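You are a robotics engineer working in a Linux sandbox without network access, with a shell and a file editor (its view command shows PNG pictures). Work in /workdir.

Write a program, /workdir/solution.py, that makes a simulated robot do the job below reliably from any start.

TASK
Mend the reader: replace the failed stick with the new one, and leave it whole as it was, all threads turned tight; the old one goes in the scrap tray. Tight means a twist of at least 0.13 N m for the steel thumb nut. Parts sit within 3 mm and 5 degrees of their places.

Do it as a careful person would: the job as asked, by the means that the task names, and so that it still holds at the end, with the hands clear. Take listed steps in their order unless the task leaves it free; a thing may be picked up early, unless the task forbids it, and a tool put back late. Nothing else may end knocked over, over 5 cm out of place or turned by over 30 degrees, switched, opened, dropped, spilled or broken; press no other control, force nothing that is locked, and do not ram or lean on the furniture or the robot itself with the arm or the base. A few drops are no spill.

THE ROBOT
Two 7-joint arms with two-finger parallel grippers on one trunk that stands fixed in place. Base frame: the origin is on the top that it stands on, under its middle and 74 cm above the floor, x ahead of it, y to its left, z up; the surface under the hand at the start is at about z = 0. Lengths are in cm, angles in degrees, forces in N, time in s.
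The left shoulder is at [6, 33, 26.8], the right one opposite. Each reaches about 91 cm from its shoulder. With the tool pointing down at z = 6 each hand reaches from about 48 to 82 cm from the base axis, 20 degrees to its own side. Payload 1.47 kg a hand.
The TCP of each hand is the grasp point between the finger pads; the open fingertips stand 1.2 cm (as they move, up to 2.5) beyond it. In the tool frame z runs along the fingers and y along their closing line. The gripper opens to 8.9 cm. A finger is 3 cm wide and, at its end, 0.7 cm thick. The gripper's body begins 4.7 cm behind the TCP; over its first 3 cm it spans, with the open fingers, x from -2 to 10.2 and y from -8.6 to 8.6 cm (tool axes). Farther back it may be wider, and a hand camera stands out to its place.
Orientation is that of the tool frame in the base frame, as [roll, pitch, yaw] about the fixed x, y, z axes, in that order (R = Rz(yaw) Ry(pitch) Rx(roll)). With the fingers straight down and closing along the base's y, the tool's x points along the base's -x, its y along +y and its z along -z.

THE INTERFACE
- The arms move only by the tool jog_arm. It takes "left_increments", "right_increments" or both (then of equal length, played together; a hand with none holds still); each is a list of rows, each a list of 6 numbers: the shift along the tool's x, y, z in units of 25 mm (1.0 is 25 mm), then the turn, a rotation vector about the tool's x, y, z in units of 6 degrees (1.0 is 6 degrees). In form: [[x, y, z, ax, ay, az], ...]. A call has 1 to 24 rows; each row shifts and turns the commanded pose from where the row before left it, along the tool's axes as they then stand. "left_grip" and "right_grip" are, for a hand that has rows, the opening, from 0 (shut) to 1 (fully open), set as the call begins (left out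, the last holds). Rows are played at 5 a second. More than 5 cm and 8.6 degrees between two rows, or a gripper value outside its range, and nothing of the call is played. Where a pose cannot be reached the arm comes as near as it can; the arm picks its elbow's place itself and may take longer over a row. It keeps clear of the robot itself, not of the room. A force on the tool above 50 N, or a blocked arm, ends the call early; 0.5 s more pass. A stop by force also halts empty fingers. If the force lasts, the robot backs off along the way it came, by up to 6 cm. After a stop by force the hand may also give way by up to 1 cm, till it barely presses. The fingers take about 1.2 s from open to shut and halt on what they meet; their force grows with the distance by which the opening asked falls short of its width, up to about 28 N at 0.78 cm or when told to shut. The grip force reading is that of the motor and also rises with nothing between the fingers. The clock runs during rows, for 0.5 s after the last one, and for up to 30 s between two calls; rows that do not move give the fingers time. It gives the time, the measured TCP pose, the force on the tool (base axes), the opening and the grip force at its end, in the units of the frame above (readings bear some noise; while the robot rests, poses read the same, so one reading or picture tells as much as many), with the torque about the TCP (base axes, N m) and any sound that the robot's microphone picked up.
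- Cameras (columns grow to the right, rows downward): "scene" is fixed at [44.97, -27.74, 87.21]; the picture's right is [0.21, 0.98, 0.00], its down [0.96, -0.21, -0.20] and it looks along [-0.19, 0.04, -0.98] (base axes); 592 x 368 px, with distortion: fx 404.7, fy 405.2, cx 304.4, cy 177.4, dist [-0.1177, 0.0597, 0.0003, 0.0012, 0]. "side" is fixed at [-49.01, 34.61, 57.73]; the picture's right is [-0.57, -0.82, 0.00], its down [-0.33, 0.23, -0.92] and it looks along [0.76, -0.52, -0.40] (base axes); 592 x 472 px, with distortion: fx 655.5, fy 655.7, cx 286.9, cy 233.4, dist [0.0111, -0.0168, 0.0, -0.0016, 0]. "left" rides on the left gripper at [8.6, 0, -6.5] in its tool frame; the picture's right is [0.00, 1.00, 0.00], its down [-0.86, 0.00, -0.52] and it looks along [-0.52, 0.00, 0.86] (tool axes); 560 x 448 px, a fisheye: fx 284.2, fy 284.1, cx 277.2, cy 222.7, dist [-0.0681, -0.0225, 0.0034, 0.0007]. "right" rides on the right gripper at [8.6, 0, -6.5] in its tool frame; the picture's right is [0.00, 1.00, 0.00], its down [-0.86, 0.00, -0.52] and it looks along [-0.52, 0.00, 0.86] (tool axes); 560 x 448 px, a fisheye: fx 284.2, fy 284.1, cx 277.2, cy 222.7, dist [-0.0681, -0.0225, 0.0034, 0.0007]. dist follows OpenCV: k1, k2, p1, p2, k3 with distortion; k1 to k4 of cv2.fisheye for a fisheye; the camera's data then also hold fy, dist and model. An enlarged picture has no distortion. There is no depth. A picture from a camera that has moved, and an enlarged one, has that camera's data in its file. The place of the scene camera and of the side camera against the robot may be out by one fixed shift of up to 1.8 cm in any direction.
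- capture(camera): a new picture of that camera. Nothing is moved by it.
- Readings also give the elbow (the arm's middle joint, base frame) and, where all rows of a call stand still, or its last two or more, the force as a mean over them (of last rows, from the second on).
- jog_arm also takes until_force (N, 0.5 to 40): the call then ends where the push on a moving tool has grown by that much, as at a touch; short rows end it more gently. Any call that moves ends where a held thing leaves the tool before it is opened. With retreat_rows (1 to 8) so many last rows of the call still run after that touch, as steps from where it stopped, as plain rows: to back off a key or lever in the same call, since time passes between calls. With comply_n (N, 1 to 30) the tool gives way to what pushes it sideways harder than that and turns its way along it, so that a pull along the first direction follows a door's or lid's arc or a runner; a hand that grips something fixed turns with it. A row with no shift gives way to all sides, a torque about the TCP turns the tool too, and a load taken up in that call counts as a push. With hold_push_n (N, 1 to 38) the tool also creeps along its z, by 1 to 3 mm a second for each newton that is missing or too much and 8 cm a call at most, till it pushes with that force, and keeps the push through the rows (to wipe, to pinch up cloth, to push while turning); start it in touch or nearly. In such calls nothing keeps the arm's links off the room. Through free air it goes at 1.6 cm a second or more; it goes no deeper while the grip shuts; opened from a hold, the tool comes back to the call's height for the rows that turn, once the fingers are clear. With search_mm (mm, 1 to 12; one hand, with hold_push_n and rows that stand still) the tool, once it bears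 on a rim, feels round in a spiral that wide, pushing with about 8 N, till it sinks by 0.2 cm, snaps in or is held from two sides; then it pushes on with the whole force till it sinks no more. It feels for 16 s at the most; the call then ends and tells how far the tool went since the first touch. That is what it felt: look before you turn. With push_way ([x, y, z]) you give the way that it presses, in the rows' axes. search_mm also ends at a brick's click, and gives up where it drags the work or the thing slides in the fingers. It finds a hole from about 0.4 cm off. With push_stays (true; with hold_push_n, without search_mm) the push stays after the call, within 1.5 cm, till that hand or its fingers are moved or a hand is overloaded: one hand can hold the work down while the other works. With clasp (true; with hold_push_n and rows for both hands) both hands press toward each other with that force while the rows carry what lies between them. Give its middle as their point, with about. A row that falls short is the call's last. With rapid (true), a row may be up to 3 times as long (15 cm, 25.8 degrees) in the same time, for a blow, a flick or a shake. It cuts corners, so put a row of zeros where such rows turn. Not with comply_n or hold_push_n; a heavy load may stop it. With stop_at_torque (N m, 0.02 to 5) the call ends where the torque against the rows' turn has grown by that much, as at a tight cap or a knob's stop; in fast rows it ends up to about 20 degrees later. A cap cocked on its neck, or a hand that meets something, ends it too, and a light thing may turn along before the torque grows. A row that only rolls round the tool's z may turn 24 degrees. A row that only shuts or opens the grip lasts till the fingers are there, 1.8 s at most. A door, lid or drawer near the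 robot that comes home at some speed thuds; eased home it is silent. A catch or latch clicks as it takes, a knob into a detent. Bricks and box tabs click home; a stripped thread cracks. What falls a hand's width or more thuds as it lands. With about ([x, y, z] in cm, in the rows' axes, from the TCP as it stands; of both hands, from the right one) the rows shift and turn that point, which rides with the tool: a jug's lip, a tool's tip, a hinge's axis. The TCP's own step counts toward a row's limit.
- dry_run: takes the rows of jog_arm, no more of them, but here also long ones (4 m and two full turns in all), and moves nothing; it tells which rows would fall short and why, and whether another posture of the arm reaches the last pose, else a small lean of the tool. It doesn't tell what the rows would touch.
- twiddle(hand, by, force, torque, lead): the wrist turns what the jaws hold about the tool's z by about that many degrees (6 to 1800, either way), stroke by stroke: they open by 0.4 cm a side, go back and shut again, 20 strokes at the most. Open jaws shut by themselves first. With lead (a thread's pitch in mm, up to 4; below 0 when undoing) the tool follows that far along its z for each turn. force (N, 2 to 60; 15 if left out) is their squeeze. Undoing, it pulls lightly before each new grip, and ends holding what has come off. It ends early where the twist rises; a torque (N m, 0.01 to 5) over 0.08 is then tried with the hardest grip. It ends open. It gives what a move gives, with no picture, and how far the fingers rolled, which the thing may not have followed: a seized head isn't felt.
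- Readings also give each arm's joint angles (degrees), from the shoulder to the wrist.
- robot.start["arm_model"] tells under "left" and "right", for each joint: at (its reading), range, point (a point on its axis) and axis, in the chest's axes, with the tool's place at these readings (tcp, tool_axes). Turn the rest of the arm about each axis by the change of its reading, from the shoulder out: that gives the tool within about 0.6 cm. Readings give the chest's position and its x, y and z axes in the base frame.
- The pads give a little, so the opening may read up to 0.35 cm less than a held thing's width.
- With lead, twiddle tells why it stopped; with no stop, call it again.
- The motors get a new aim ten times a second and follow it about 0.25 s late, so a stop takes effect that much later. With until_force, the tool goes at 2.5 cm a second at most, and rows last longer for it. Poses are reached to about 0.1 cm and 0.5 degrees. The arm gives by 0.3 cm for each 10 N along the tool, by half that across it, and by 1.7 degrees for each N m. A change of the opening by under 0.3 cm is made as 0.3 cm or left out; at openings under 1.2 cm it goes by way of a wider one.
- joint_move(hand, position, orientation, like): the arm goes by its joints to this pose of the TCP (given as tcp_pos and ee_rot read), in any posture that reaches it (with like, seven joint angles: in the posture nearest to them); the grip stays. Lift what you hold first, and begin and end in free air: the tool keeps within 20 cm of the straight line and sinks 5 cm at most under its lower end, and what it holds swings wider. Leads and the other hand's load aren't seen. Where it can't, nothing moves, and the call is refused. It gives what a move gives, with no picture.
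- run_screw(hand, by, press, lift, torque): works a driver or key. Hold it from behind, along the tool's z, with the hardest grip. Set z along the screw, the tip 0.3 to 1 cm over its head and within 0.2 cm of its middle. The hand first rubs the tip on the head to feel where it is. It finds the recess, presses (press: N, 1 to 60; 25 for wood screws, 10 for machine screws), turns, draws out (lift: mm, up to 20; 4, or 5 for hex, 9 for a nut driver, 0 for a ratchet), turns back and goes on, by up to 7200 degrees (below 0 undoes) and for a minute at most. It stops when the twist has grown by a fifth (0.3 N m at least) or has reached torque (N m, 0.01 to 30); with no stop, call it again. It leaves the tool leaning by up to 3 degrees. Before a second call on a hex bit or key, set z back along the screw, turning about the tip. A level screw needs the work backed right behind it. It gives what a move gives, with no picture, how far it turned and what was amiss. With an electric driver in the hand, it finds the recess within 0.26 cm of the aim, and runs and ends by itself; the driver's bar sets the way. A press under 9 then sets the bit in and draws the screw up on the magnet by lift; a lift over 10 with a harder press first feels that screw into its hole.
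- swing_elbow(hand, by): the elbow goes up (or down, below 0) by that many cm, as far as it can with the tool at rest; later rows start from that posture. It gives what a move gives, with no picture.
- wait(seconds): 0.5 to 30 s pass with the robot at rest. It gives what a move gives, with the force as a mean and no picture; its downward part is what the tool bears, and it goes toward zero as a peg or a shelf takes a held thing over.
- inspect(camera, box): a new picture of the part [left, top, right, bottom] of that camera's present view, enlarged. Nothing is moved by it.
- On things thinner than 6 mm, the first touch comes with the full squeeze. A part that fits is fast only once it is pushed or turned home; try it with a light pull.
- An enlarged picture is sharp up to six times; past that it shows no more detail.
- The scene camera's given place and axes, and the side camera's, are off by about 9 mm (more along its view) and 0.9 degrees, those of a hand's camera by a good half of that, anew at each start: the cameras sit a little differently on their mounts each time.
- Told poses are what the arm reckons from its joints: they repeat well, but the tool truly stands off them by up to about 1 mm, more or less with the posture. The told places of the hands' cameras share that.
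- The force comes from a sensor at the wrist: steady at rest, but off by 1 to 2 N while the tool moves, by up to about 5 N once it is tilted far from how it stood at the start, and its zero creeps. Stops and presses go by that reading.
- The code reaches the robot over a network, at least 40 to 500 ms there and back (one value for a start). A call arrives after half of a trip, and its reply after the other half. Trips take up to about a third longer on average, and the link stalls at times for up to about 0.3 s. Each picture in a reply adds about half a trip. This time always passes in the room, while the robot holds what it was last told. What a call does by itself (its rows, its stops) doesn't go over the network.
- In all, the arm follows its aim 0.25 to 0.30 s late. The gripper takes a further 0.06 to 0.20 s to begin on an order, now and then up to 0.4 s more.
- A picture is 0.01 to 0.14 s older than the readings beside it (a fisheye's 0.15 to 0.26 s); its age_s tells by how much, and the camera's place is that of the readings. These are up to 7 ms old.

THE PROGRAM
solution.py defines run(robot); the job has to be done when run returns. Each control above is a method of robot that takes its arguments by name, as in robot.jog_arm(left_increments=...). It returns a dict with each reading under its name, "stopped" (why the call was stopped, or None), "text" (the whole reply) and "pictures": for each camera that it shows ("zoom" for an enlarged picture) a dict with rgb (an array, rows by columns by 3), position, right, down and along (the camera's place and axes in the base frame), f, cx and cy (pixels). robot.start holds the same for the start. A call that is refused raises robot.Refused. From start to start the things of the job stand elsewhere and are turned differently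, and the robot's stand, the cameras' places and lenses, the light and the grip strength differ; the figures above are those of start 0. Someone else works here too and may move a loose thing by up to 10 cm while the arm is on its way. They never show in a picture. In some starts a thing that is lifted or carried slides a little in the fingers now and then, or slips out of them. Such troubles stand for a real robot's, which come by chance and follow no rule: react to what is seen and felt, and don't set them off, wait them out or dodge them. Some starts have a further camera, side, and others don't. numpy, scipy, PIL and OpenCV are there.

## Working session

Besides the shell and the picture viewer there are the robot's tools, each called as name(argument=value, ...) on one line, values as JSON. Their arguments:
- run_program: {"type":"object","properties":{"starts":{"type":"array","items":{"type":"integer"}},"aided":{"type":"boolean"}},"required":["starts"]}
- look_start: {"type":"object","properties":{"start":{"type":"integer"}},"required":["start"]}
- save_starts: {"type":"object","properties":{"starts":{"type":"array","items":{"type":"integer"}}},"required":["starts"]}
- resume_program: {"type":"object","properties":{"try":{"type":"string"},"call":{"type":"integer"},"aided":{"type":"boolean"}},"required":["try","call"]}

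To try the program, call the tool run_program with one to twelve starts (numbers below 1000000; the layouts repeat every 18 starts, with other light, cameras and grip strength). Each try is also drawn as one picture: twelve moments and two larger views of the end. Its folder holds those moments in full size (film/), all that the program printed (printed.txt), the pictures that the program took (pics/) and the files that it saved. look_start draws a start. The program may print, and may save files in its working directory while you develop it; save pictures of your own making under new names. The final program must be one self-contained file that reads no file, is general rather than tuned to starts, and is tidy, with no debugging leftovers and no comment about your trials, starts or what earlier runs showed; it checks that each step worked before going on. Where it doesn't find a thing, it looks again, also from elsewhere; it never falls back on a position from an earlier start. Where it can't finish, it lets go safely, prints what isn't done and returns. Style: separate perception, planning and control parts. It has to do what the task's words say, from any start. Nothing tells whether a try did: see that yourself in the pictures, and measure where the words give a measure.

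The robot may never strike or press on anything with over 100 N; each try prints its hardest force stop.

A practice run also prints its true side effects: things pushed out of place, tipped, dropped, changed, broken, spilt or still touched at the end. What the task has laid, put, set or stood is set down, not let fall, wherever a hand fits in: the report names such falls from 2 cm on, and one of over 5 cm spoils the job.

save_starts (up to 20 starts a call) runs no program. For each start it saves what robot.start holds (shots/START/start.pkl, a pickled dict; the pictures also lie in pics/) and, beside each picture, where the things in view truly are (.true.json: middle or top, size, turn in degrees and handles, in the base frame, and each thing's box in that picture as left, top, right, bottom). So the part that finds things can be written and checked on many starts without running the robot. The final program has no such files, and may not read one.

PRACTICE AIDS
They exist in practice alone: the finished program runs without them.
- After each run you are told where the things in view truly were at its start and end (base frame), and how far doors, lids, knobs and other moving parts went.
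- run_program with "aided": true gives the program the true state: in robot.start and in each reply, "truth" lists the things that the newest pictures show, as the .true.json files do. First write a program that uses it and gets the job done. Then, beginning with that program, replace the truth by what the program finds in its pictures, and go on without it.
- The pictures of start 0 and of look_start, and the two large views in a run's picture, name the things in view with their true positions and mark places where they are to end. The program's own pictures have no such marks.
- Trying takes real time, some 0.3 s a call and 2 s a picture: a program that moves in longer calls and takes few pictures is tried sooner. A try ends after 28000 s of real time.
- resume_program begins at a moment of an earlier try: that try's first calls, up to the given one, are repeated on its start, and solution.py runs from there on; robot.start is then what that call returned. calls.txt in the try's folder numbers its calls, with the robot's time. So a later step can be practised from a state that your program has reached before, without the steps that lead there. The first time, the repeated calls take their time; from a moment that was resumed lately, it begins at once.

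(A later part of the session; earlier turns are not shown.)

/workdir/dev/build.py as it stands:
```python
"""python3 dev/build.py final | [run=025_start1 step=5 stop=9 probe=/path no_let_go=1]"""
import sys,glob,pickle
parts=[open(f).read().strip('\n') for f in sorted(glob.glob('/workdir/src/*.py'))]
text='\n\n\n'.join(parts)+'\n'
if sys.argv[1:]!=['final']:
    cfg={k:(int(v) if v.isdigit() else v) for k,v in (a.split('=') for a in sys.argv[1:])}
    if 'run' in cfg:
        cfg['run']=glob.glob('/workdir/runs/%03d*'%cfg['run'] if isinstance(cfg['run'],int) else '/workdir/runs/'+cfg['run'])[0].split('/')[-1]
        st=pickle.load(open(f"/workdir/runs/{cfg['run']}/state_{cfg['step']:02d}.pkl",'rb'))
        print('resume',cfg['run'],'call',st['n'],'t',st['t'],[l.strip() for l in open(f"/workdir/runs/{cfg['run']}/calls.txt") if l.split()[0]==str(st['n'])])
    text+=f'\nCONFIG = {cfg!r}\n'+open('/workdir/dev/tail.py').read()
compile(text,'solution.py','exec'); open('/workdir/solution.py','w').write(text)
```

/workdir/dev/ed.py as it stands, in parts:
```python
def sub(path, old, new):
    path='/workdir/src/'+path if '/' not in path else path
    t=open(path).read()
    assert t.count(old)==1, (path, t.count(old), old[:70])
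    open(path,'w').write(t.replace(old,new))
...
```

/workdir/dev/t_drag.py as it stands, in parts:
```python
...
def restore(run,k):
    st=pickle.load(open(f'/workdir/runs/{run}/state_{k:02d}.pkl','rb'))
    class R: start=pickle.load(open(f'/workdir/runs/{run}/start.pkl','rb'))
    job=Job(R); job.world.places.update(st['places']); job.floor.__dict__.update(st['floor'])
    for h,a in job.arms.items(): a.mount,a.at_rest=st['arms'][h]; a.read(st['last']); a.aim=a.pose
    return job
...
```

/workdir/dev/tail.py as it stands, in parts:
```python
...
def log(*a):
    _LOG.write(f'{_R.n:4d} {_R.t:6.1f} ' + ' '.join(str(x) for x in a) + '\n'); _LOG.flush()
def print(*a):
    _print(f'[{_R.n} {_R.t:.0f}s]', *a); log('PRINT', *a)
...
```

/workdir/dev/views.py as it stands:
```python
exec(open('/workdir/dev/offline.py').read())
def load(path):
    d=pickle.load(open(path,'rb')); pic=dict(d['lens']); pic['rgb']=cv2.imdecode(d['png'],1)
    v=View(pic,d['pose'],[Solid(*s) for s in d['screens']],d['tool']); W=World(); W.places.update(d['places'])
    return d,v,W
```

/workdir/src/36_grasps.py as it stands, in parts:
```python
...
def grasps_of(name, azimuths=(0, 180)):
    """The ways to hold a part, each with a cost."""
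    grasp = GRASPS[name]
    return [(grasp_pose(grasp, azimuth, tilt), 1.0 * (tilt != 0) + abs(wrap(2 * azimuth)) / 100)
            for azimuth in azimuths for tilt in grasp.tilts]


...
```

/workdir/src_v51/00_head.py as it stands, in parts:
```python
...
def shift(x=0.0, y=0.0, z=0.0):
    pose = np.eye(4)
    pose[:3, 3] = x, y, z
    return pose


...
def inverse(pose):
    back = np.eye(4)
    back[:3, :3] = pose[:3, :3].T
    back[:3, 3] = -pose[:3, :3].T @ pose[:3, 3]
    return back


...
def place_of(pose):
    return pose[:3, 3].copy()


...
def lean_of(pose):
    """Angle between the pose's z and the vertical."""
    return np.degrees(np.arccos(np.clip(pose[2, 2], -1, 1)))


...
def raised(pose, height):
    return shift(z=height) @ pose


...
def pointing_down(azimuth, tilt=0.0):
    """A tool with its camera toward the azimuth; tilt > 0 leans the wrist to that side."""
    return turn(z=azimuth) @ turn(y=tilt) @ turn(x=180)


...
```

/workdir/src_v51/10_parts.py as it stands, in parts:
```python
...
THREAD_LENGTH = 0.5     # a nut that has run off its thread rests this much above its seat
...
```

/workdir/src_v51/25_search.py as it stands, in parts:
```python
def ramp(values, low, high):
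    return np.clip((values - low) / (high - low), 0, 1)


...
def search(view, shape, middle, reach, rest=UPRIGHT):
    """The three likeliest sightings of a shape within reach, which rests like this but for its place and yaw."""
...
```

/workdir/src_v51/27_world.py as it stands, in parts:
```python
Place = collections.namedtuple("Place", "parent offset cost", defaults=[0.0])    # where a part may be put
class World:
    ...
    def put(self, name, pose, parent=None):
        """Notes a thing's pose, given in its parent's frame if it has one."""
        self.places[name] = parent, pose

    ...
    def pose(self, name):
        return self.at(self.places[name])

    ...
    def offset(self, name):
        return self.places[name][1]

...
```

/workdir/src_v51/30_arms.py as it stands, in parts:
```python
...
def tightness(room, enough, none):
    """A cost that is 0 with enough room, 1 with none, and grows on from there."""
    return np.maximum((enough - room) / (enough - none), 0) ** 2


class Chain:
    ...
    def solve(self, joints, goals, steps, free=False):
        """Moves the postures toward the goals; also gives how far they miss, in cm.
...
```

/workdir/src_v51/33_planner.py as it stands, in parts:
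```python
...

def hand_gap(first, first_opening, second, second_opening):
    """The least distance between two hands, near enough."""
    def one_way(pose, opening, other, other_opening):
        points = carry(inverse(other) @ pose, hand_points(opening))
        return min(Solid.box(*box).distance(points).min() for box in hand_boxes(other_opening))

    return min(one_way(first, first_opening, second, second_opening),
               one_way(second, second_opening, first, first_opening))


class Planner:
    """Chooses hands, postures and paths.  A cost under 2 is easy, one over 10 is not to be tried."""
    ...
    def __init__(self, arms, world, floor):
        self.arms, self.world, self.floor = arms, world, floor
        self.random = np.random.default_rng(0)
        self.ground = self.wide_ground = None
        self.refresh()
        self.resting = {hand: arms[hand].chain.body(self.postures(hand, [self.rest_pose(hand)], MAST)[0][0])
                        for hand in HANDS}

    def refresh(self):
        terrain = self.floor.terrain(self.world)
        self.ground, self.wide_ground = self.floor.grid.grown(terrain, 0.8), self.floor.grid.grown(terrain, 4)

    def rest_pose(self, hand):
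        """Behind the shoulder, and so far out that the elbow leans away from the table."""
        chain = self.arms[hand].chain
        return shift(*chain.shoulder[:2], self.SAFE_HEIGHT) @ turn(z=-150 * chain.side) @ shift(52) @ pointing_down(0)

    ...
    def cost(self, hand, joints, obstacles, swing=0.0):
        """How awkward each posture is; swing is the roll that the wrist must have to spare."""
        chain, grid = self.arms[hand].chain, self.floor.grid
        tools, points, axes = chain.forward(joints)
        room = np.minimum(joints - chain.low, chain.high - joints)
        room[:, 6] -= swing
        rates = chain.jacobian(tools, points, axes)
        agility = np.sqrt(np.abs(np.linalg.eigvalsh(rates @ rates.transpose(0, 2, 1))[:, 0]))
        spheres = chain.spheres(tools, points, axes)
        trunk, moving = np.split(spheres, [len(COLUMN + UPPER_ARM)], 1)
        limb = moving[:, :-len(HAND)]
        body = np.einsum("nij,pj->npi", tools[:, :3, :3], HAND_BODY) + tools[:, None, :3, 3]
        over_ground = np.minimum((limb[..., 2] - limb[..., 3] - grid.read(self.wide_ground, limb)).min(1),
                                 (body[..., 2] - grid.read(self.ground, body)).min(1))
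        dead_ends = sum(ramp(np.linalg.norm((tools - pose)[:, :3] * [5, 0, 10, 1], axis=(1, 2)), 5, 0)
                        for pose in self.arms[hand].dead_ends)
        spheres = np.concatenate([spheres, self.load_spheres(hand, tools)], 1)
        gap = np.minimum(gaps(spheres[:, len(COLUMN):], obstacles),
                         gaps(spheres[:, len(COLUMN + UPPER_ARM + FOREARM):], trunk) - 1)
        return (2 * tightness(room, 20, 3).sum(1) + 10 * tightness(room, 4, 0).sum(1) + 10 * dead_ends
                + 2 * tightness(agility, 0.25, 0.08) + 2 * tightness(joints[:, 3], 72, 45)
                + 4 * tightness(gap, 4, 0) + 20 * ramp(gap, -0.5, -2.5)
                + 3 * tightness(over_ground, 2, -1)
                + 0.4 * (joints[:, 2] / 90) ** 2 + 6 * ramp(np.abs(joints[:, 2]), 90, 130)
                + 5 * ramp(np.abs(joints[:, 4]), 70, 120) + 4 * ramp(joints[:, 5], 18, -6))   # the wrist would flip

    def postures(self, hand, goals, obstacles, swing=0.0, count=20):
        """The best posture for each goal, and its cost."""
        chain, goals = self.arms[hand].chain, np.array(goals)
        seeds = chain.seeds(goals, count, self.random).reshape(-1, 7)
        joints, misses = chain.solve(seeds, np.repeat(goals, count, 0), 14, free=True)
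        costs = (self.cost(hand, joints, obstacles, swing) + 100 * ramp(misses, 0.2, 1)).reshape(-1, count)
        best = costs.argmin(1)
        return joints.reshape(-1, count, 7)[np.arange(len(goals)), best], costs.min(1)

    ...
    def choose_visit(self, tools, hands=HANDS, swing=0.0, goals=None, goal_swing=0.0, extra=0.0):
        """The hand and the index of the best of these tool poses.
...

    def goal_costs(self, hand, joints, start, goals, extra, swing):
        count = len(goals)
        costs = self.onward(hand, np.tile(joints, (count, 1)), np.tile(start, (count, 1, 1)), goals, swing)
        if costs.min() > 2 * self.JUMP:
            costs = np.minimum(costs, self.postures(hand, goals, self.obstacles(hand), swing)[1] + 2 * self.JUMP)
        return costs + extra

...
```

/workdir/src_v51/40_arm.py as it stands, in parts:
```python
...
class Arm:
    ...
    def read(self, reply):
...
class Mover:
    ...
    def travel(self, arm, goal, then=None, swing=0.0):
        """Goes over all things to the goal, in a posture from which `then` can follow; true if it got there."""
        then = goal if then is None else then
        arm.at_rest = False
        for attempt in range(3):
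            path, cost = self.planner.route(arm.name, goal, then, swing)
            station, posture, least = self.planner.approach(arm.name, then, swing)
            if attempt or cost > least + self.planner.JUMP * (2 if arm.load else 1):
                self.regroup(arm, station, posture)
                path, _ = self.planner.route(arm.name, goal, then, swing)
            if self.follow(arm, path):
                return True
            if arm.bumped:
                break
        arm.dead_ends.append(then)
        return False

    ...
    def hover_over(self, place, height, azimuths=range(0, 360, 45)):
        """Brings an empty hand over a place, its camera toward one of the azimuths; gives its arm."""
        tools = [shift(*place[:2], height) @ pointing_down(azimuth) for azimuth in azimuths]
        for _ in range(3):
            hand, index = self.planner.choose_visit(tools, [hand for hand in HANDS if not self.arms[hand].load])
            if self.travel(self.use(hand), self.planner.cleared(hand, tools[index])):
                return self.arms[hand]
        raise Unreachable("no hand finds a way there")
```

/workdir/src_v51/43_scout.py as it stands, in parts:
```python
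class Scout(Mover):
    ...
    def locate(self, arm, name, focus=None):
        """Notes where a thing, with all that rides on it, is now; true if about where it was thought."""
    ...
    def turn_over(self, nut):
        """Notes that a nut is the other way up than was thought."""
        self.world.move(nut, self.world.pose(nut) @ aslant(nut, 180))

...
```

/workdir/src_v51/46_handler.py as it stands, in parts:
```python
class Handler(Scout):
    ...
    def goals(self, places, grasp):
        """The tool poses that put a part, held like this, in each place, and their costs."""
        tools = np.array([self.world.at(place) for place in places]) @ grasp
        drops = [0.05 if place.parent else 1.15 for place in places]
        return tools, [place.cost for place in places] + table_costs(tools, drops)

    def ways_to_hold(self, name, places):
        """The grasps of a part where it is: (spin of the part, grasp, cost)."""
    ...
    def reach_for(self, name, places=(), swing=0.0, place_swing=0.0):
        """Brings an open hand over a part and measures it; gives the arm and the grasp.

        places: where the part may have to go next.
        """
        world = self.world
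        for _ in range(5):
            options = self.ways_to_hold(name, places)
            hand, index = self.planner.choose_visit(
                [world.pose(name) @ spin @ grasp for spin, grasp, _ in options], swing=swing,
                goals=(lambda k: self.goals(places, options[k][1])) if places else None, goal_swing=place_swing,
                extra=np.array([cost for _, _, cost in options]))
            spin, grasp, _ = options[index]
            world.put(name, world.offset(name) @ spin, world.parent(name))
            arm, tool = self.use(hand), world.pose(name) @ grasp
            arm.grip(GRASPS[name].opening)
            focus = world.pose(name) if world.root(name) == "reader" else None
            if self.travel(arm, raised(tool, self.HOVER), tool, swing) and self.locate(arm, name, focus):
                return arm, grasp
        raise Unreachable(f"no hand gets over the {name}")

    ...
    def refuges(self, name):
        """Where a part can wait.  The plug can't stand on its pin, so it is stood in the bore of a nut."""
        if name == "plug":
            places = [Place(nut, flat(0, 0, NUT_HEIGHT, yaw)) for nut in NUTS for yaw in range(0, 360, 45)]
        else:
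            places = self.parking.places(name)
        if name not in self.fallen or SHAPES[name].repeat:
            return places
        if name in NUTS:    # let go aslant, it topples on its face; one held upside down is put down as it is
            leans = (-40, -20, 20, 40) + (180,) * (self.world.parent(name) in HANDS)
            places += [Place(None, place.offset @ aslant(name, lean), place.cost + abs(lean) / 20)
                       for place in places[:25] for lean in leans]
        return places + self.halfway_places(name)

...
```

```bash
cd /workdir && cat > dev/flips.py <<'EOF'
import re,glob,sys
for f in sorted(glob.glob('runs/0[45]*/log.txt')):
    last={}; app=None
    for l in open(f):
        m=re.search(r'APPROACH \(array\(\[([^\]]*)\]',l)
        if m: app=[float(x) for x in m.group(1).split(',')]
        m=re.search(r'^\s*(\d+)\s+\S+\s+(jog_a|joint) ([lr]) .*-> \[([^\]]*)\].* w (\S+) q \[([^\]]*)\]',l)
        if m:
            q=[int(x) for x in m.group(6).split()]; h=m.group(3)
            if h in last and (q[5]<0)!=(last[h][0][5]<0) and min(abs(q[5]),abs(last[h][0][5]))>10: print(f[5:18],m.group(1),m.group(2),h,'w',m.group(5),last[h][1],last[h][0],'->',m.group(4),q)
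            last[h]=q,m.group(4); lh=h; w=m.group(5)
        if 'REFUSED joint' in l and app and app[5]<0: print(f[5:18],l.split()[0],'REFUSED flip', 'w',w,last[lh][1])
EOF
python3 dev/flips.py | cut -c1-210 | tail -70
```

```text
049_start123/ 54 joint r w 3.16 -35.67, -56.89, 34.01 [-137, 0, -14, 98, 0, 81, 0] -> 32.36, -47.31, 33.97 [61, -25, -66, 106, 158, -85, -46]
049_start123/ 187 joint r w 3.16 32.01, -44.5, 19.18 [89, -74, -64, 137, 120, -95, -175] -> 35.64, -28.33, 34.0 [63, -46, -34, 128, -24, 92, -11]
049_start123/ 586 joint r w 0.0 -35.58, -56.93, 33.99 [-135, 0, -16, 98, 0, 81, 0] -> 35.54, -27.38, 33.97 [70, -9, -52, 104, 173, -81, -36]
049_start123/ 591 joint r w 2.59 35.45, -27.43, 34.02 [69, -9, -51, 105, 173, -81, -35] -> 35.61, -28.14, 34.0 [-84, 68, 138, 125, -42, 110, 78]
049_start123/ 1034 REFUSED flip w 2.19 33.3, -45.47, 33.92
049_start123/ 1060 joint r w 3.16 32.0, -48.01, 33.94 [53, -65, -42, 126, -40, 107, 150] -> 32.1, -47.9, 34.03 [43, -13, -60, 105, 168, -82, -63]
049_start123/ 1165 joint r w 3.16 32.04, -47.85, 34.02 [33, -10, -53, 105, 172, -81, -68] -> -35.57, -57.01, 33.92 [-145, 0, -5, 98, 0, 82, 0]
049_start141/ 56 joint r w 3.2 -35.47, -57.09, 34.05 [-140, 0, -10, 98, 0, 82, 0] -> 32.4, -47.28, 34.02 [61, -24, -65, 106, 158, -85, -47]
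049_start141/ 190 joint r w 3.2 37.12, -23.4, 33.96 [115, -20, -78, 100, 160, -84, -6] -> 35.6, -28.48, 33.98 [-31, -40, 26, 129, 17, 89, 123]
050_start141/ 62 joint r w 3.2 -39.07, -59.0, 33.95 [-146, 9, -4, 88, 1, 84, 0] -> 32.44, -47.24, 33.97 [26, -8, -48, 104, 174, -81, 113]
050_start141/ 172 REFUSED flip w 3.17 32.41, -47.26, 33.99
050_start141/ 173 joint r w 3.17 32.41, -47.26, 33.99 [18, -7, -41, 104, 175, -81, 88] -> 32.4, -47.24, 34.0 [-27, -35, -1, 130, -1, 85, -98]
050_start141/ 174 joint r w 3.17 32.4, -47.24, 34.0 [-27, -35, -1, 130, -1, 85, -98] -> 32.37, -47.36, 34.0 [-72, -7, 39, 104, -175, -81, -81]
050_start141/ 199 joint r w 3.17 37.06, -23.42, 33.99 [-81, -21, 77, 100, -160, -84, -53] -> 35.58, -28.23, 33.99 [63, -46, -34, 128, -24, 92, -10]
050_start141/ 651 REFUSED flip w 2.16 37.12, -23.42, 34.1
050_start141/ 704 REFUSED flip w 2.16 32.59, -47.04, 33.96
050_start141/ 726 joint r w 3.17 32.34, -47.36, 33.96 [54, -64, -42, 126, -39, 107, 152] -> 32.31, -47.38, 34.01 [72, -37, -63, 108, 147, -91, -34]
050_start141/ 832 joint r w 3.17 32.35, -47.3, 33.96 [75, -41, -62, 108, 145, -93, -37] -> 32.78, -19.54, 34.01 [27, -35, 0, 130, 0, 85, -20]
050_start159/ 54 joint r w 3.23 -35.61, -56.94, 33.99 [-136, 0, -14, 98, 0, 82, 0] -> 32.36, -47.33, 33.98 [62, -25, -66, 106, 157, -86, -46]
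050_start159/ 188 joint r w 3.2 34.76, -41.99, 33.95 [87, -41, -63, 108, 144, -93, -137] -> 35.64, -28.45, 33.98 [62, -46, -34, 128, -24, 92, -10]
050_start159/ 747 REFUSED flip w 2.18 34.74, -42.01, 33.93
050_start159/ 769 joint r w 3.17 32.14, -47.71, 33.97 [53, -64, -42, 126, -40, 107, 153] -> 32.07, -47.8, 34.02 [59, -23, -65, 106, 159, -85, -49]
050_start159/ 872 joint r w 3.17 32.18, -47.66, 34.02 [63, -27, -65, 106, 155, -86, -62] -> -35.63, -56.98, 33.99 [-137, 0, -13, 98, 0, 82, 0]
051_start177/ 54 joint r w 3.17 -35.58, -56.98, 33.95 [-137, 0, -13, 98, 0, 82, 0] -> 32.41, -47.27, 33.98 [62, -25, -66, 106, 157, -86, -46]
051_start177/ 174 joint r w 3.17 32.28, -47.51, 33.97 [71, -36, -64, 108, 148, -91, -124] -> 32.22, -47.49, 34.01 [38, -53, -40, 127, -31, 98, 97]
051_start177/ 668 REFUSED flip w 2.2 37.46, -22.96, 34.09
051_start177/ 714 REFUSED flip w 2.16 36.43, -48.74, 33.97
```

```bash
cd /workdir && cat src/30_arms.py; ls runs | grep -E "start(15|33|51|69|123|141|159|177)$"
```

```text
# ======================================================================================
# Planning
# ======================================================================================

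# The robot as spheres.  Arm: (joint, {joint: cm along its axis}, radius).  Others: (x, y, z, radius).
COLUMN = [(0, {0: -24}, 6.3), (0, {0: -19.8}, 6.3), (0, {0: -13.8}, 5.5), (0, {0: -7.3}, 5.6)]
UPPER_ARM = [(0, {}, 5.3), (0, {1: 7.5}, 5.3), (0, {1: 7.5, 2: 10}, 5.3), (0, {2: 12}, 5.3), (0, {2: 20}, 5.0)]
FOREARM = [(2, {}, 5.0), (3, {}, 5.0), (3, {3: -6.5}, 5.0), (4, {4: -34, 3: -5}, 5.0), (4, {4: -29}, 5.0),
           (4, {4: -22}, 4.7), (4, {4: -15}, 4.7), (4, {4: -8, 5: -5}, 4.0)]
WRIST = [(4, {5: -6.5}, 4.5), (4, {}, 4.7), (6, {6: -9}, 4.5), (6, {6: -3}, 4.3)]
HAND = np.array([(0, 0, -11, 5.3), (0, 0, -7, 5.2), (0, 5.5, -4.8, 1.6), (0, -5.5, -4.8, 1.6), (0, 0, 0.3, 2.8),
                 (9.3, 0, -8.6, 2.6), (-4.5, 0, -10.6, 2.4)])
MAST = np.array([(0, 0, 4, 5.5), (4.5, 0, 9.3, 3.5), (-7, 0, 9.3, 4.5)]
                + [(-0.22 * (z - 10), 0, z, 2.8) for z in range(12, 66, 5)] + [(-12, 0, 74, 12)])
HAND_BODY = np.unique(np.vstack([box_edges(box, 2.5) for box in hand_boxes(4.0)[4:-1]]), axis=0)


def gaps(first, second):
    """The least gap between two sets of spheres (..., n, 4) and (..., m, 4)."""
    first, second = first[..., :, None, :], second[..., None, :, :]
    between_middles = np.linalg.norm(first[..., :3] - second[..., :3], axis=-1)
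    return (between_middles - first[..., 3] - second[..., 3]).min((-1, -2))


def tightness(room, enough, none):
    """A cost that is 0 with enough room, 1 with none, and grows on from there."""
    return np.maximum((enough - room) / (enough - none), 0) ** 2


class Chain:
    """An arm's kinematics, for many postures (n, 7) at once."""

    def __init__(self, model, chest):
        self.at, (self.low, self.high) = np.array(model["at"]), np.array(model["range"]).T
        self.points = np.array(model["point"]) + chest
        self.axes = unit(np.array(model["axis"]))
        self.side = np.sign(self.axes[0, 2])    # one arm is the other's mirror image
        self.tool = shift(*(np.array(model["tcp"]) + chest))
        self.tool[:3, :3] = Rotation.from_matrix(np.transpose(model["tool_axes"])).as_matrix()
        self.shoulder = self.points[0]

    def forward(self, joints):
        """The tool poses, and a point and an axis for each joint."""
        pose = np.tile(np.eye(4), (len(joints), 1, 1))
        points, axes = [], []
        for point, axis, angles in zip(self.points, self.axes, np.radians(joints - self.at).T):
            points.append(pose[:, :3, :3] @ point + pose[:, :3, 3])
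            axes.append(pose[:, :3, :3] @ axis)
            cross = np.cross(np.eye(3), axis)
            link = np.tile(np.eye(4), (len(joints), 1, 1))
            link[:, :3, :3] += np.multiply.outer(np.sin(angles), cross)
            link[:, :3, :3] += np.multiply.outer(1 - np.cos(angles), cross @ cross)
            link[:, :3, 3] = point - link[:, :3, :3] @ point
            pose = pose @ link
        return pose @ self.tool, np.stack(points, 1), np.stack(axes, 1)

    @staticmethod
    def jacobian(tools, points, axes):
        return np.concatenate([np.cross(axes, tools[:, None, :3, 3] - points) / 25, axes], 2).transpose(0, 2, 1)

    def solve(self, joints, goals, steps, free=False):
        """Moves the postures toward the goals; also gives how far they miss, in cm.

        free: the joints may pass their limits on the way, as when a posture is sought afresh.
        """
        for step in range(steps + 1):
            tools, points, axes = self.forward(joints)
            turns = Rotation.from_matrix(goals[:, :3, :3] @ tools[:, :3, :3].transpose(0, 2, 1)).as_rotvec()
            errors = np.c_[(goals[:, :3, 3] - tools[:, :3, 3]) / 25, turns]
            if step == steps:
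                return joints, 25 * np.linalg.norm(errors, axis=1)
            rates = self.jacobian(tools, points, axes)
            if not free:
                rates = rates * ramp(np.minimum(joints - self.low, self.high - joints), -3, 12)[:, None] ** 0.5
            square = rates @ rates.transpose(0, 2, 1) + 1e-3 * np.eye(6)
            change = np.degrees(rates.transpose(0, 2, 1) @ np.linalg.solve(square, errors[..., None]))[..., 0]
            joints = joints + change * np.minimum(1, 35 / (np.abs(change).max(1, keepdims=True) + 1e-9))
            joints = wrap(joints - 2) + 2 if free else np.clip(joints, self.low, self.high)

    def seeds(self, goals, count, random):
        """Postures, elbow up, from which to seek each goal: (goals, count, 7)."""
        bearing = np.degrees(np.arctan2(*(goals[:, 1::-1, 3] - self.shoulder[1::-1]).T))
        seeds = random.uniform([-50, -30, -70, 60, -175, -40, -175], [50, 60, 70, 165, 175, 110, 175],
                               (len(goals), count, 7))
        seeds[:, ::2, 4] /= 4
        seeds[..., 0] += self.side * bearing[:, None]
        return seeds

    def spheres(self, tools, points, axes):
        arm = [np.c_[points[:, joint] + sum(self.side * length * axes[:, k] for k, length in along.items()),
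                     np.full(len(tools), radius)] for joint, along, radius in COLUMN + UPPER_ARM + FOREARM + WRIST]
        hand = [np.c_[tools[:, :3, :3] @ sphere[:3] + tools[:, :3, 3], np.full(len(tools), sphere[3])]
                for sphere in HAND]
        return np.stack(arm + hand, 1)

    def body(self, joints):
        return self.spheres(*self.forward(np.array([joints], float)))[0]
033_start33
034_start51
037_start69
039_start123
049_start123
049_start141
050_start141
050_start159
051_start177
```

```bash
cd /workdir && cat dev/t_drag.py | head -40; awk '/===== 15/{f=1} f' runs/051_start177/log.txt | cut -c1-260 | grep -n "START_NUT" ; awk '/START_NUT/{f=1} f' runs/051_start177/log.txt | cut -c1-240 | head -12; grep -n "def table_costs" -A14 src/36_grasps.py; grep -n "def aslant" -A10 src/*.py; grep -n "def turn_over" -A8 src/*.py
```

```text
exec(open('/workdir/dev/views.py').read())
for f in sorted(glob.glob('/workdir/src/[45]*.py')): exec(compile(open(f).read(),f,'exec'))
def restore(run,k):
    st=pickle.load(open(f'/workdir/runs/{run}/state_{k:02d}.pkl','rb'))
    class R: start=pickle.load(open(f'/workdir/runs/{run}/start.pkl','rb'))
    job=Job(R); job.world.places.update(st['places']); job.floor.__dict__.update(st['floor'])
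    for h,a in job.arms.items(): a.mount,a.at_rest=st['arms'][h]; a.read(st['last']); a.aim=a.pose
    return job
if __name__=='__main__':
    for run,k,name,pose in (('037_start36',12,'new stick',None),('037_start63',9,'plug',flat(18.7,-8.65,0,52)@aslant('plug',90))):
        job=restore(run,k)
        if pose is not None: job.world.put(name,pose); job.fallen[name]=[]
        def fake(arm,goal,then=None,swing=0): 
            print(arm.name,place_of(then),'lean',180-lean_of(then),job.planner.postures(arm.name,[then],job.planner.obstacles(arm.name))); raise SystemExit
        job.travel=fake; job.use=lambda h:job.arms[h]
        for a in job.arms.values(): a.grip=lambda o:None
        s,c=job.parking.drags(name); print([(tuple(place_of(x)[:2].round(0).tolist()),round(float(y),1)) for x,y in zip(s,c)])
        t=time.time()
        try: job.drag(name)
        except SystemExit: print(time.time()-t)
218: 771 1597.1 START_NUT (False, np.float64(0.64), [([33.9, -25.1, 0.6], 0), ([20.0, -40.9, 3.5], 178)]) cpu 0.2
 771 1597.1 START_NUT (False, np.float64(0.64), [([33.9, -25.1, 0.6], 0), ([20.0, -40.9, 3.5], 178)]) cpu 0.2
 772 1598.4   jog_a r 3 [-0.07  0.06 -2.5   0.    0.    0.  ] -> [19.99, -40.97, 8.2] [178.5, 1.6, -133.1] F [-0.2, -0.1, 0.2] T [0.05, -0.03, -0.01] w 2.12   
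 772 1598.4 MOVE_PART False cpu 2.0
 772 1598.4 FAIL in move_part the right hand doesn't reach there
 772 1598.4 PRINT Trouble: the right hand doesn't reach there; trying another way.
 772 1598.4 PRINT Trouble: the right hand doesn't reach there; trying another way.
 772 1598.4 PRINT Trouble: the right hand doesn't reach there; trying another way.
 772 1598.4 PRINT Trouble: the right hand doesn't reach there; trying another way.
 772 1598.4 PRINT Trouble: the right hand doesn't reach there; trying another way.
 772 1598.4 PRINT Trouble: the right hand doesn't reach there; trying another way.
 772 1598.4 PRINT Trouble: the right hand doesn't reach there; trying another way.
 772 1598.4 PRINT Trouble: the right hand doesn't reach there; trying another way.
34:def table_costs(tools, drops):
35-    """The cost of each tool pose for meeting the table, which may stop the fingers short by so much."""
36-    def lowest(points):
37-        return (tools[:, 2, :3] @ points.T).min(1) + tools[:, 2, 3]
38-
39-    fingers = lowest(finger_points(2.0))
40-    return 100 * ((lowest(HAND_BODY) < 0.8) | (fingers < -np.array(drops))) + 3 * ramp(fingers, 0, -1)
41-
42-
43-def fallen_grasps(name, pose, solids, random):
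44-    """The ways to hold a part that lies anyhow among these solids: (spin of the part, grasp, cost)."""
45-    grasp, shape = GRASPS[name], SHAPES[name]
46-    if shape.repeat:
47-        headings = list(itertools.product((0,), (0, 180), (0, -15, 15, -30, 30)))
48-    else:
src/10_parts.py:224:def aslant(name, lean):
src/10_parts.py-225-    """A round part that leans by this angle about its y, with a rim on the table."""
src/10_parts.py-226-    radius, height = (0.75, PLUG_HEIGHT) if name == "plug" else (1.06, NUT_HEIGHT)
src/10_parts.py-227-    sine, cosine = np.abs([np.sin(np.radians(lean)), np.cos(np.radians(lean))])
src/10_parts.py-228-    return shift(z=radius * sine + height / 2 * cosine) @ turn(y=lean) @ shift(z=-height / 2)
src/10_parts.py-229-
src/10_parts.py-230-
src/10_parts.py-231-UPRIGHT = np.eye(4)
src/10_parts.py-232-FALLEN_SHAPES = {**SHAPES, "plug": fallen_plug_shape(), **dict.fromkeys(NUTS, fallen_nut_shape())}
src/10_parts.py-233-RESTS = {**dict.fromkeys(SHAPES, [UPRIGHT]),        # the ways in which a part may lie after a fall
src/10_parts.py-234-         **{nut: [UPRIGHT, aslant(nut, -90)] for nut in NUTS},
src/43_scout.py:180:    def turn_over(self, nut):
src/43_scout.py-181-        """Notes that a nut is the other way up than was thought."""
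src/43_scout.py-182-        self.world.move(nut, self.world.pose(nut) @ aslant(nut, 180))
src/43_scout.py-183-
src/43_scout.py-184-    def map_table(self):
src/43_scout.py-185-        self.clear_view()
src/43_scout.py-186-        self.floor.forget()
src/43_scout.py-187-        self.floor.update(self.view(None), self.world)
src/43_scout.py-188-
```

```bash
cd /workdir && sed -n '/^class Parking/,$p' src/36_grasps.py
```

```text
class Parking:
    """Finds places on the bare table for the parts that come off."""

    def __init__(self, arms, world, floor):
        self.world, self.floor = world, floor
        self.shoulders = np.array([arm.chain.shoulder[:2] for arm in arms.values()])

    @staticmethod
    def footprint(name):
        reach = GRASPS[name].opening / 2 + 1.2
        fingers = box_edges(((-1.6, 1.6), (-reach, reach), (0, 0)), 1.5)
        corners = SHAPES[name].corners()
        body = box_edges([(low, high) for low, high in zip(corners.min(0), corners.max(0) * [1, 1, 0])], 1.5)
        return np.unique(np.vstack([fingers, body]), axis=0)

    def cramped(self, name, poses):
        """Whether something stands where the fingers would be, for a part at each of these poses."""
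        terrain, footprint = self.floor.terrain(self.world, [name]), 1.15 * self.footprint(name)
        return np.array([self.floor.grid.read(terrain, carry(pose, footprint)).any() for pose in poses])

    def lies_free(self, name):
        """Whether a part lies flat on the table, with room for the fingers round it."""
        pose = self.world.pose(name)
        return name != "plug" and lean_of(pose) < 8 and pose[2, 3] < 0.3 and not self.cramped(name, [pose])[0]

    def drags(self, name):
        """Shifts that draw a loose part out into the open, and their costs."""
        grid, solids, pose = self.floor.grid, self.world.solids(without=[name]), self.world.pose(name)
        points = carry(pose, np.vstack([SHAPES[name].points, SHAPES[name].corners()]))
        ways = np.array([(x, y, 0) for length in (4, 7, 10) for x, y in polygon(0, 0, length, 12)])
        shifts = np.array([shift(*way) for way in ways])
        paths = points + np.array([0, 0.1, 0.3, 0.5, 0.75, 1])[:, None, None, None] * ways[:, None]
        gaps = np.min([solid.distance(paths) for solid in solids], axis=(0, 3))
        pushes = (gaps < np.minimum(gaps[0], 0.3) - 0.15).any(0) | grid.read(self.floor.clutter, paths[3:]).any((0, 2))
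        room = grid.read(self.floor.depth(self.floor.terrain(self.world, [name]) == 0), paths[-1]).min(1)
        return shifts, 100 * pushes + 2 * tightness(room, 3, 0) + 8 * self.cramped(name, shifts @ levelled(pose))

    def ranked(self, name, blocked):
        """All poses with room for the part, the best first, and their costs."""
        grid, reader = self.floor.grid, self.world.pose("reader")
        room, seen_room = self.floor.depth(blocked == 0), self.floor.depth((blocked == 0) & self.floor.known)
        places = Grid(place_of(reader) - 38, place_of(reader) + 38, 1.5).points().reshape(-1, 3)
        places = places[grid.read(room, places) > 2]
        reach = np.linalg.norm(places[:, None, :2] - self.shoulders, axis=2)
        way_there, holder = np.linspace(place_of(reader), places, 30), self.world.parent(name)
        own_reach = reach[:, [HANDS.index(holder)]] if holder in HANDS else reach
        shared = 4 if name in NUTS else 1   # either hand may bring the plug to a nut
        far = (0.05 * np.linalg.norm(places - place_of(reader), axis=1)
               + 3 * grid.read(self.floor.clutter, way_there).any(0)                        # not behind other things
               + 2 * (tightness(own_reach, 28, 20) + tightness(own_reach, 60, 70)).min(1)   # easy for one hand
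               + shared * (tightness(reach, 24, 14) + tightness(reach, 60, 74)).max(1)      # and better for both
               + 2 * tightness(np.linalg.norm(places, axis=1), 20, 12))                     # away from the trunk
        poses, costs = [], []
        for yaw in range(-180, 180, 15 if SHAPES[name].repeat else 60):
            rotation = turn(z=yaw_of(reader) + yaw)
            footprints = places[:, None] + carry(rotation, self.footprint(name))
            fits, gap = grid.read(room, footprints).min(1) > 0.7, grid.read(seen_room, footprints).min(1)
            poses += [shift(*place) @ rotation for place in places[fits]]
            costs += list((far + 2 * tightness(gap, 3, 0.7) + abs(yaw) / 300)[fits])
        if not poses:
            raise Failure(f"there is no room to put the {name} down")
        order = np.argsort(costs)
        return np.array(poses)[order], np.array(costs)[order]

    def places(self, name, count=50):
        """A spread of good places for a part that leave room for the covers still to come off."""
        floor = self.floor
        blocked = (floor.clutter | (floor.terrain(self.world) > 0)).astype(np.float32)
        blocked[:, floor.grid.xs < 0] = blocked[[0, -1]] = blocked[:, -1] = 1     # the table may end behind the trunk
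        for later in ("heat sink", "hood"):
            if later != name and self.world.parent(later) == "reader":
                best = self.ranked(later, blocked)[0][0]
                floor.grid.fill(blocked, carry(best, 1.08 * SHAPES[later].corners()), 1)
        poses, costs = self.ranked(name, blocked)
        chosen, left = [], np.ones(len(poses), bool)
        while left.any() and len(chosen) < count:
            chosen.append(left.argmax())
            offsets = poses - poses[chosen[-1]]
            left &= (np.linalg.norm(offsets[:, :2, 3], axis=1) > 5) | (np.linalg.norm(offsets[:, :2, 0], axis=1) > 0.7)
        return [Place(None, poses[k], costs[k] - costs[0]) for k in chosen]
```

```bash
cd /workdir && cat > /tmp/e1.py <<'EOF'
exec(open('/workdir/dev/ed.py').read())
sub('src/33_planner.py','''def hand_gap(''','''def folds(joints):
    """Which way the wrist is folded in each posture: 1 the usual way, -1 flipped."""
    return np.where((joints[..., 5] < 0) & (np.abs(joints[..., 4]) > 90), -1, 1)


def hand_gap(''')
sub('src/33_planner.py','''        self.ground = self.wide_ground = None
''','''        self.ground = self.wide_ground = None
        self.fold = 0
''')
sub('src/33_planner.py','''    def rest_pose(self, hand):''','''    @contextlib.contextmanager
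    def folded(self, fold):
        """Plans for a wrist that is folded this way; 0 leaves it free."""
        self.fold = fold
        try:
            yield
        finally:
            self.fold = 0

    def misfolded(self, hand, joints):
        """Whether each posture has the wrist the wrong way.  With a load in the hand it can't flip."""
        arm = self.arms[hand]
        return folds(joints) * (folds(arm.joints) if arm.load else self.fold) < 0

    def rest_pose(self, hand):''')
sub('src/33_planner.py','''        costs = (self.cost(hand, joints, obstacles, swing) + 100 * ramp(misses, 0.2, 1)).reshape(-1, count)
''','''        unfit = ramp(misses, 0.2, 1) + self.misfolded(hand, joints)
        costs = (self.cost(hand, joints, obstacles, swing) + 100 * unfit).reshape(-1, count)
''')
sub('src/33_planner.py','''    def goal_costs(self''','''    def choose_pick(self, tools, **needs):
        """Chooses like that for a hand that is to carry something on; also gives the fold that its wrist needs."""
        with contextlib.suppress(Unreachable), self.folded(1):
            return *self.choose_visit(tools, **needs), 1
        with self.folded(-1):
            return *self.choose_visit(tools, **needs), -1

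    def goal_costs(self''')
sub('src/40_arm.py','''            if attempt or cost > least + self.planner.JUMP * (2 if arm.load else 1):
''','''            awkward = cost > least + self.planner.JUMP * (2 if arm.load else 1)
            if attempt or awkward or self.planner.misfolded(arm.name, arm.joints):
''')
sub('src/46_handler.py','''            hand, index = self.planner.choose_visit(
                [world.pose(name) @ spin''','''            hand, index, fold = self.planner.choose_pick(
                [world.pose(name) @ spin''')
sub('src/46_handler.py','''            if self.travel(arm, raised(tool, self.HOVER), tool, swing) and self.locate(arm, name, focus):
                return arm, grasp
''','''            with self.planner.folded(fold):
                arrived = self.travel(arm, raised(tool, self.HOVER), tool, swing)
            if arrived and self.locate(arm, name, focus):
                return arm, grasp
''')
EOF
python3 /tmp/e1.py && cat > dev/t_fold.py <<'EOF'
__name__='x'; exec(open('/workdir/dev/t_drag.py').read())
np.set_printoptions(precision=1,suppress=True,linewidth=200)
for run in ('051_start177','050_start141','050_start159','049_start123'):
  for k,nut in ((1,'first nut'),(15,'first nut'),(16,'first nut')):
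    job=restore(run,k); job.planner.refresh(); w=job.world
    if k==15: places=[Place("reader", raised(job.seats[nut], THREAD_LENGTH))]; sw=(0,23.5)
    elif k==1: places=job.refuges(nut); sw=(0,0)
    else: places=(); sw=(23.5,0)
    options=job.ways_to_hold(nut,places); tools=[w.pose(nut)@s@g for s,g,_ in options]
    out=[]
    for fold in (1,-1):
        for lim in (25,22,19,16,13,10,7):
            Planner.IMPOSSIBLE=lim
            try:
                with job.planner.folded(fold): r=job.planner.choose_visit(tools,swing=sw[0],goals=(lambda k: job.goals(places, options[k][1])) if places else None, goal_swing=sw[1], extra=np.array([c for _,_,c in options]))
            except Unreachable: out.append((fold,'none at',lim)); break
        else: out.append((fold,'easy'))
    Planner.IMPOSSIBLE=25
    print(run,k,place_of(w.pose(nut)),out)
EOF
python3 dev/t_fold.py
```

```text
051_start177 1 [ 20.1 -40.6   2.9] [(1, 'none at', 25), (-1, 'none at', 25)]
051_start177 15 [ 37.4 -23.   -0. ] [(1, 'easy'), (-1, 'none at', 22)]Traceback (most recent call last):
  File "/workdir/dev/t_fold.py", line 5, in <module>
    job=restore(run,k); job.planner.refresh(); w=job.world
  File "<string>", line 4, in restore
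FileNotFoundError: [Errno 2] No such file or directory: '/workdir/runs/051_start177/state_16.pkl'
```

```bash
cd /workdir && sed -i "s/job.floor.__dict__.update(st\['floor'\])$/job.floor.__dict__.update(st['floor']); job.__dict__.update(st['extra'])/" dev/t_drag.py && cat > /tmp/e2.py <<'EOF'
exec(open('/workdir/dev/ed.py').read())
sub('src/33_planner.py','''        return (2 * tightness(room, 20, 3)''','''        flipping = 5 * ramp(np.abs(joints[:, 4]), 70, 120) + 4 * ramp(joints[:, 5], 18, -6)
        return (2 * tightness(room, 20, 3)''')
sub('src/33_planner.py','''                + 5 * ramp(np.abs(joints[:, 4]), 70, 120) + 4 * ramp(joints[:, 5], 18, -6))   # the wrist would flip
''','''                + (flipping / 2 if self.fold_for(hand) < 0 else flipping))
''')
sub('src/33_planner.py','''    def misfolded(self, hand, joints):
        """Whether each posture has the wrist the wrong way.  With a load in the hand it can't flip."""
        arm = self.arms[hand]
        return folds(joints) * (folds(arm.joints) if arm.load else self.fold) < 0
''','''    def fold_for(self, hand):
        """The fold that the wrist must have, if any.  With a load in the hand it can't flip."""
        arm = self.arms[hand]
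        return folds(arm.joints) if arm.load else self.fold

    def misfolded(self, hand, joints):
        return folds(joints) * self.fold_for(hand) < 0
''')
EOF
python3 /tmp/e2.py; sed -i "s/,(16,'first nut'))/)/" dev/t_fold.py; python3 dev/t_fold.py
```

```text
051_start177 1 [ 20.1 -40.6   2.9] [(1, 'none at', 25), (-1, 'none at', 13)]
051_start177 15 [ 37.4 -23.   -0. ] [(1, 'none at', 25), (-1, 'none at', 19)]
050_start141 1 [ 20.1 -40.6   2.9] [(1, 'none at', 25), (-1, 'none at', 10)]
050_start141 15 [ 37.2 -23.4  -0. ] [(1, 'none at', 25), (-1, 'none at', 16)]
050_start159 1 [ 20.  -40.6   2.9] [(1, 'none at', 25), (-1, 'none at', 13)]
050_start159 15 [ 32.8 -41.3  -0. ] [(1, 'none at', 25), (-1, 'none at', 10)]
049_start123 1 [ 20.1 -40.6   2.9] [(1, 'none at', 25), (-1, 'none at', 13)]
049_start123 15 [ 31.1 -44.3   0. ] [(1, 'none at', 25), (-1, 'none at', 16)]
```

```bash
cd /workdir && python3 dev/undefined.py; python3 dev/build.py run=051_start177 step=15 stop=17
```

```text
undefined {}
attrs set()
unused []
long lines []
resume 051_start177 call 654 t 1353.7 ['654 1367.0 s joint_move']
```

```bash
cd /workdir && grep -n -E " 135[0-9]\.[0-9] " runs/051_start177/calls.txt
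```

```text
648:648 1350.6 s jog_arm
649:649 1352.0 s jog_arm
650:650 1353.7 s jog_arm
651:651 1354.0 s inspect
652:652 1354.4 s inspect
```

resume_program(try="051_start177", call=652, aided=true)

```text
start 177: the program crashed; ended at 1336 s after 0 calls; force stops 0; side effects: none; picture: runs/052_start177/film.png
truly, at the start (base frame, cm): reader base middle [25.6, -34.8, 2.0], turned -134.0 degrees; heat sink middle [25.6, -34.8, 3.1], turned -134.0 degrees; fan hood middle [25.6, -34.8, 3.8], turned -134.0 degrees; new stick middle [33.8, -61.1, 0.4], turned 8.0 degrees; steel thumb nut middle [31.1, -29.0, 3.5], turned -134.0 degrees; steel thumb nut middle [20.1, -40.6, 3.5], turned -134.0 degrees; scrap tray top [17.9, -53.9, 0.4], turned 96.0 degrees; side panel middle [47.1, -8.3, 5.8], turned -90.0 degrees; side panel middle [43.5, -8.3, 5.8], turned -90.0 degrees; side panel holder middle [45.0, -8.3, 0.8], turned -90.0 degrees; red thumb nut middle [33.5, -5.8, 0.6], turned -90.0 degrees; red thumb nut middle [33.5, -11.3, 0.6], turned -90.0 degrees; red thumb nut middle [33.5, -0.3, 0.6], turned -90.0 degrees; red thumb nut middle [33.5, -16.8, 0.6], turned -90.0 degrees; dust filter middle [25.5, -5.9, 4.0], turned -90.0 degrees; controller card middle [25.5, 0.9, 4.3], turned -90.0 degrees
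truly, at the end (base frame, cm): reader base middle [25.3, -35.0, 2.0], turned -133.0 degrees; heat sink middle [22.1, -21.9, 0.9], turned 17.0 degrees; fan hood middle [41.4, -29.5, 1.2], turned -104.0 degrees; new stick middle [25.5, -34.9, 1.8], turned -43.0 degrees; retaining plug middle [33.9, -25.3, 1.3], turned 111.0 degrees; steel thumb nut middle [33.9, -25.2, 0.6], turned -39.0 degrees; steel thumb nut middle [37.6, -23.0, 0.6], turned -15.0 degrees; failed stick middle [18.0, -54.4, 0.8], turned -174.0 degrees; scrap tray top [17.9, -53.9, 0.4], turned 96.0 degrees
Traceback (most recent call last):
  File "solution.py", line 3053, in run
    assert abs(_STATE['t'] - robot.start['time_s']) < 12, (_STATE['t'], robot.start['time_s'])
           ^^^^^^^^^^^^^^^^^^^^^^^^^^^^^^^^^^^^^^^^^^^^^
AssertionError: (1353.7, 1335.5)
```

```bash
cd /workdir && diff -r src src_v51 | head -90; cat > dev/t_over.py <<'EOF'
__name__='x'; exec(open('/workdir/dev/t_drag.py').read())
np.set_printoptions(precision=1,suppress=True,linewidth=200)
job=restore('051_start177',15); w=job.world; nut='first nut'; a=job.arms['right']
for l in open('/workdir/runs/051_start177/log.txt'):
    if l.split()[0] in ('760','761','762','763','764','765') and ' q [' in l: print(l[:220])
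EOF
python3 dev/t_over.py; grep " q \[" runs/051_start177/log.txt | awk '$1>715 && $1<775' | cut -c1-200 | tail -3
```

```text
diff -r src/33_planner.py src_v51/33_planner.py
40,44d39
< def folds(joints):
<     """Which way the wrist is folded in each posture: 1 the usual way, -1 flipped."""
<     return np.where((joints[..., 5] < 0) & (np.abs(joints[..., 4]) > 90), -1, 1)
< 
< 
67d61
<         self.fold = 0
76,92d69
<     @contextlib.contextmanager
<     def folded(self, fold):
<         """Plans for a wrist that is folded this way; 0 leaves it free."""
<         self.fold = fold
<         try:
<             yield
<         finally:
<             self.fold = 0
< 
<     def fold_for(self, hand):
<         """The fold that the wrist must have, if any.  With a load in the hand it can't flip."""
<         arm = self.arms[hand]
<         return folds(arm.joints) if arm.load else self.fold
< 
<     def misfolded(self, hand, joints):
<         return folds(joints) * self.fold_for(hand) < 0
< 
129d105
<         flipping = 5 * ramp(np.abs(joints[:, 4]), 70, 120) + 4 * ramp(joints[:, 5], 18, -6)
135c111
<                 + (flipping / 2 if self.fold_for(hand) < 0 else flipping))
---
>                 + 5 * ramp(np.abs(joints[:, 4]), 70, 120) + 4 * ramp(joints[:, 5], 18, -6))   # the wrist would flip
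142,143c118
<         unfit = ramp(misses, 0.2, 1) + self.misfolded(hand, joints)
<         costs = (self.cost(hand, joints, obstacles, swing) + 100 * unfit).reshape(-1, count)
---
>         costs = (self.cost(hand, joints, obstacles, swing) + 100 * ramp(misses, 0.2, 1)).reshape(-1, count)
192,198d166
< 
<     def choose_pick(self, tools, **needs):
<         """Chooses like that for a hand that is to carry something on; also gives the fold that its wrist needs."""
<         with contextlib.suppress(Unreachable), self.folded(1):
<             return *self.choose_visit(tools, **needs), 1
<         with self.folded(-1):
<             return *self.choose_visit(tools, **needs), -1
diff -r src/40_arm.py src_v51/40_arm.py
218,219c218
<             awkward = cost > least + self.planner.JUMP * (2 if arm.load else 1)
<             if attempt or awkward or self.planner.misfolded(arm.name, arm.joints):
---
>             if attempt or cost > least + self.planner.JUMP * (2 if arm.load else 1):
diff -r src/46_handler.py src_v51/46_handler.py
32c32
<             hand, index, fold = self.planner.choose_pick(
---
>             hand, index = self.planner.choose_visit(
41,43c41
<             with self.planner.folded(fold):
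<                 arrived = self.travel(arm, raised(tool, self.HOVER), tool, swing)
<             if arrived and self.locate(arm, name, focus):
---
>             if self.travel(arm, raised(tool, self.HOVER), tool, swing) and self.locate(arm, name, focus):
 720 1507.6   jog_a r 24 [ 3.45 13.62 20.91  0.05 -0.1   0.11] -> [19.91, -40.68, 13.11] [-179.9, 0.0, -133.3] F [0.1, 0.2, 0.7] T [0.01, 0.01, -0.01] w 2.16 q [-50 -79  25 179  25  79  83]  Traceback (most recent call last):
  File "/workdir/dev/t_over.py", line 5, in <module>
    if l.split()[0] in ('760','761','762','763','764','765') and ' q [' in l: print(l[:220])
       ~~~~~~~~~^^^
IndexError: list index out of range
```

```bash
cd /workdir && cat > dev/t_over.py <<'EOF'
__name__='x'; exec(open('/workdir/dev/t_drag.py').read())
np.set_printoptions(precision=1,suppress=True,linewidth=200)
job=restore('051_start177',15); w=job.world; nut='first nut'; a=job.arms['right']
a.pose=shift(19.99,-40.97,8.2)@pointing_down(0); a.pose[:3,:3]=Rotation.from_euler('xyz',[178.5,1.6,-133.1],degrees=True).as_matrix()
q,m=a.chain.solve(np.array([[-50.,-85,25,179,25,79,83]]),a.pose[None],10,free=True); print(q,m); a.joints=q[0]; w.put('right',a.pose)
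g=grasps_of(nut)[0][0]; w.put(nut,inverse(g),'right'); job.turn_over(nut); job.fallen[nut]=[]
places=job.refuges(nut); tools,costs=job.goals(places,inverse(w.offset(nut))); job.planner.refresh()
c=job.planner.goal_costs('right',a.joints,a.pose,tools,costs,0.)
for k in np.argsort(c)[:6]: print(round(c[k],1),round(costs[k],1),round(places[k].cost,1),lean_of(places[k].offset).round(),place_of(tools[k]))
print(len(places),np.sort(costs)[:30])
EOF
python3 dev/t_over.py
```

```text
[[ -48.8  -68.5   29.7 -175.4   32.2   66.3   81.1]] [0.]
23.8 12.8 12.8 180.0 [55.  -3.9  2.8]
29.8 10.3 10.3 180.0 [ 23.5 -20.4   2.8]
29.8 9.0 9.0 180.0 [ 38.5 -21.9   2.8]
30.4 9.6 9.6 180.0 [ 38.5 -21.9   2.8]
30.7 10.9 10.9 180.0 [ 23.5 -20.4   2.8]
31.3 9.2 9.2 180.0 [ 26.5 -20.4   2.8]
223 [  9.    9.2   9.4   9.5   9.6   9.6   9.7   9.8   9.9  10.1  10.3  10.5  10.7  10.9  11.3  11.5  11.9  12.   12.   12.1  12.2  12.6  12.6  12.8  12.8 103.  103.2 103.4 103.5 103.6]
```

```bash
cd /workdir && cat > /tmp/e3.py <<'EOF'
exec(open('/workdir/dev/ed.py').read())
sub('src/33_planner.py','''        if costs.min() > 2 * self.JUMP:
''','''        if (costs + extra).min() > np.min(extra) + 2 * self.JUMP:
''')
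sub('src/46_handler.py','place.cost + abs(lean) / 20)','place.cost + min(abs(lean), 80) / 20)')
EOF
python3 /tmp/e3.py; python3 dev/t_over.py; python3 dev/t_fold.py; python3 dev/undefined.py; python3 dev/build.py stop=99; cp -r src src_v53
```

```text
[[ -48.8  -68.5   29.7 -175.4   32.2   66.3   81.1]] [0.]
18.8 7.8 7.8 180.0 [55.  -3.9  2.8]
24.8 5.3 5.3 180.0 [ 23.5 -20.4   2.8]
24.8 4.0 4.0 180.0 [ 38.5 -21.9   2.8]
25.4 4.6 4.6 180.0 [ 38.5 -21.9   2.8]
25.7 5.9 5.9 180.0 [ 23.5 -20.4   2.8]
26.3 4.2 4.2 180.0 [ 26.5 -20.4   2.8]
223 [  4.    4.2   4.4   4.5   4.6   4.6   4.7   4.8   4.9   5.1   5.3   5.5   5.7   5.9   6.3   6.5   6.9   7.    7.    7.1   7.2   7.6   7.6   7.8   7.8 103.  103.2 103.4 103.5 103.6]
051_start177 1 [ 20.1 -40.6   2.9] [(1, 'none at', 25), (-1, 'none at', 13)]
051_start177 15 [ 37.4 -23.   -0. ] [(1, 'none at', 25), (-1, 'none at', 19)]
050_start141 1 [ 20.1 -40.6   2.9] [(1, 'none at', 25), (-1, 'none at', 10)]
050_start141 15 [ 37.2 -23.4  -0. ] [(1, 'none at', 25), (-1, 'none at', 16)]
050_start159 1 [ 20.  -40.6   2.9] [(1, 'none at', 25), (-1, 'none at', 10)]
050_start159 15 [ 32.8 -41.3  -0. ] [(1, 'none at', 25), (-1, 'none at', 10)]
049_start123 1 [ 20.1 -40.6   2.9] [(1, 'none at', 25), (-1, 'none at', 13)]
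049_start123 15 [ 31.1 -44.3   0. ] [(1, 'none at', 25), (-1, 'none at', 16)]
undefined {}
attrs set()
unused []
long lines []
```

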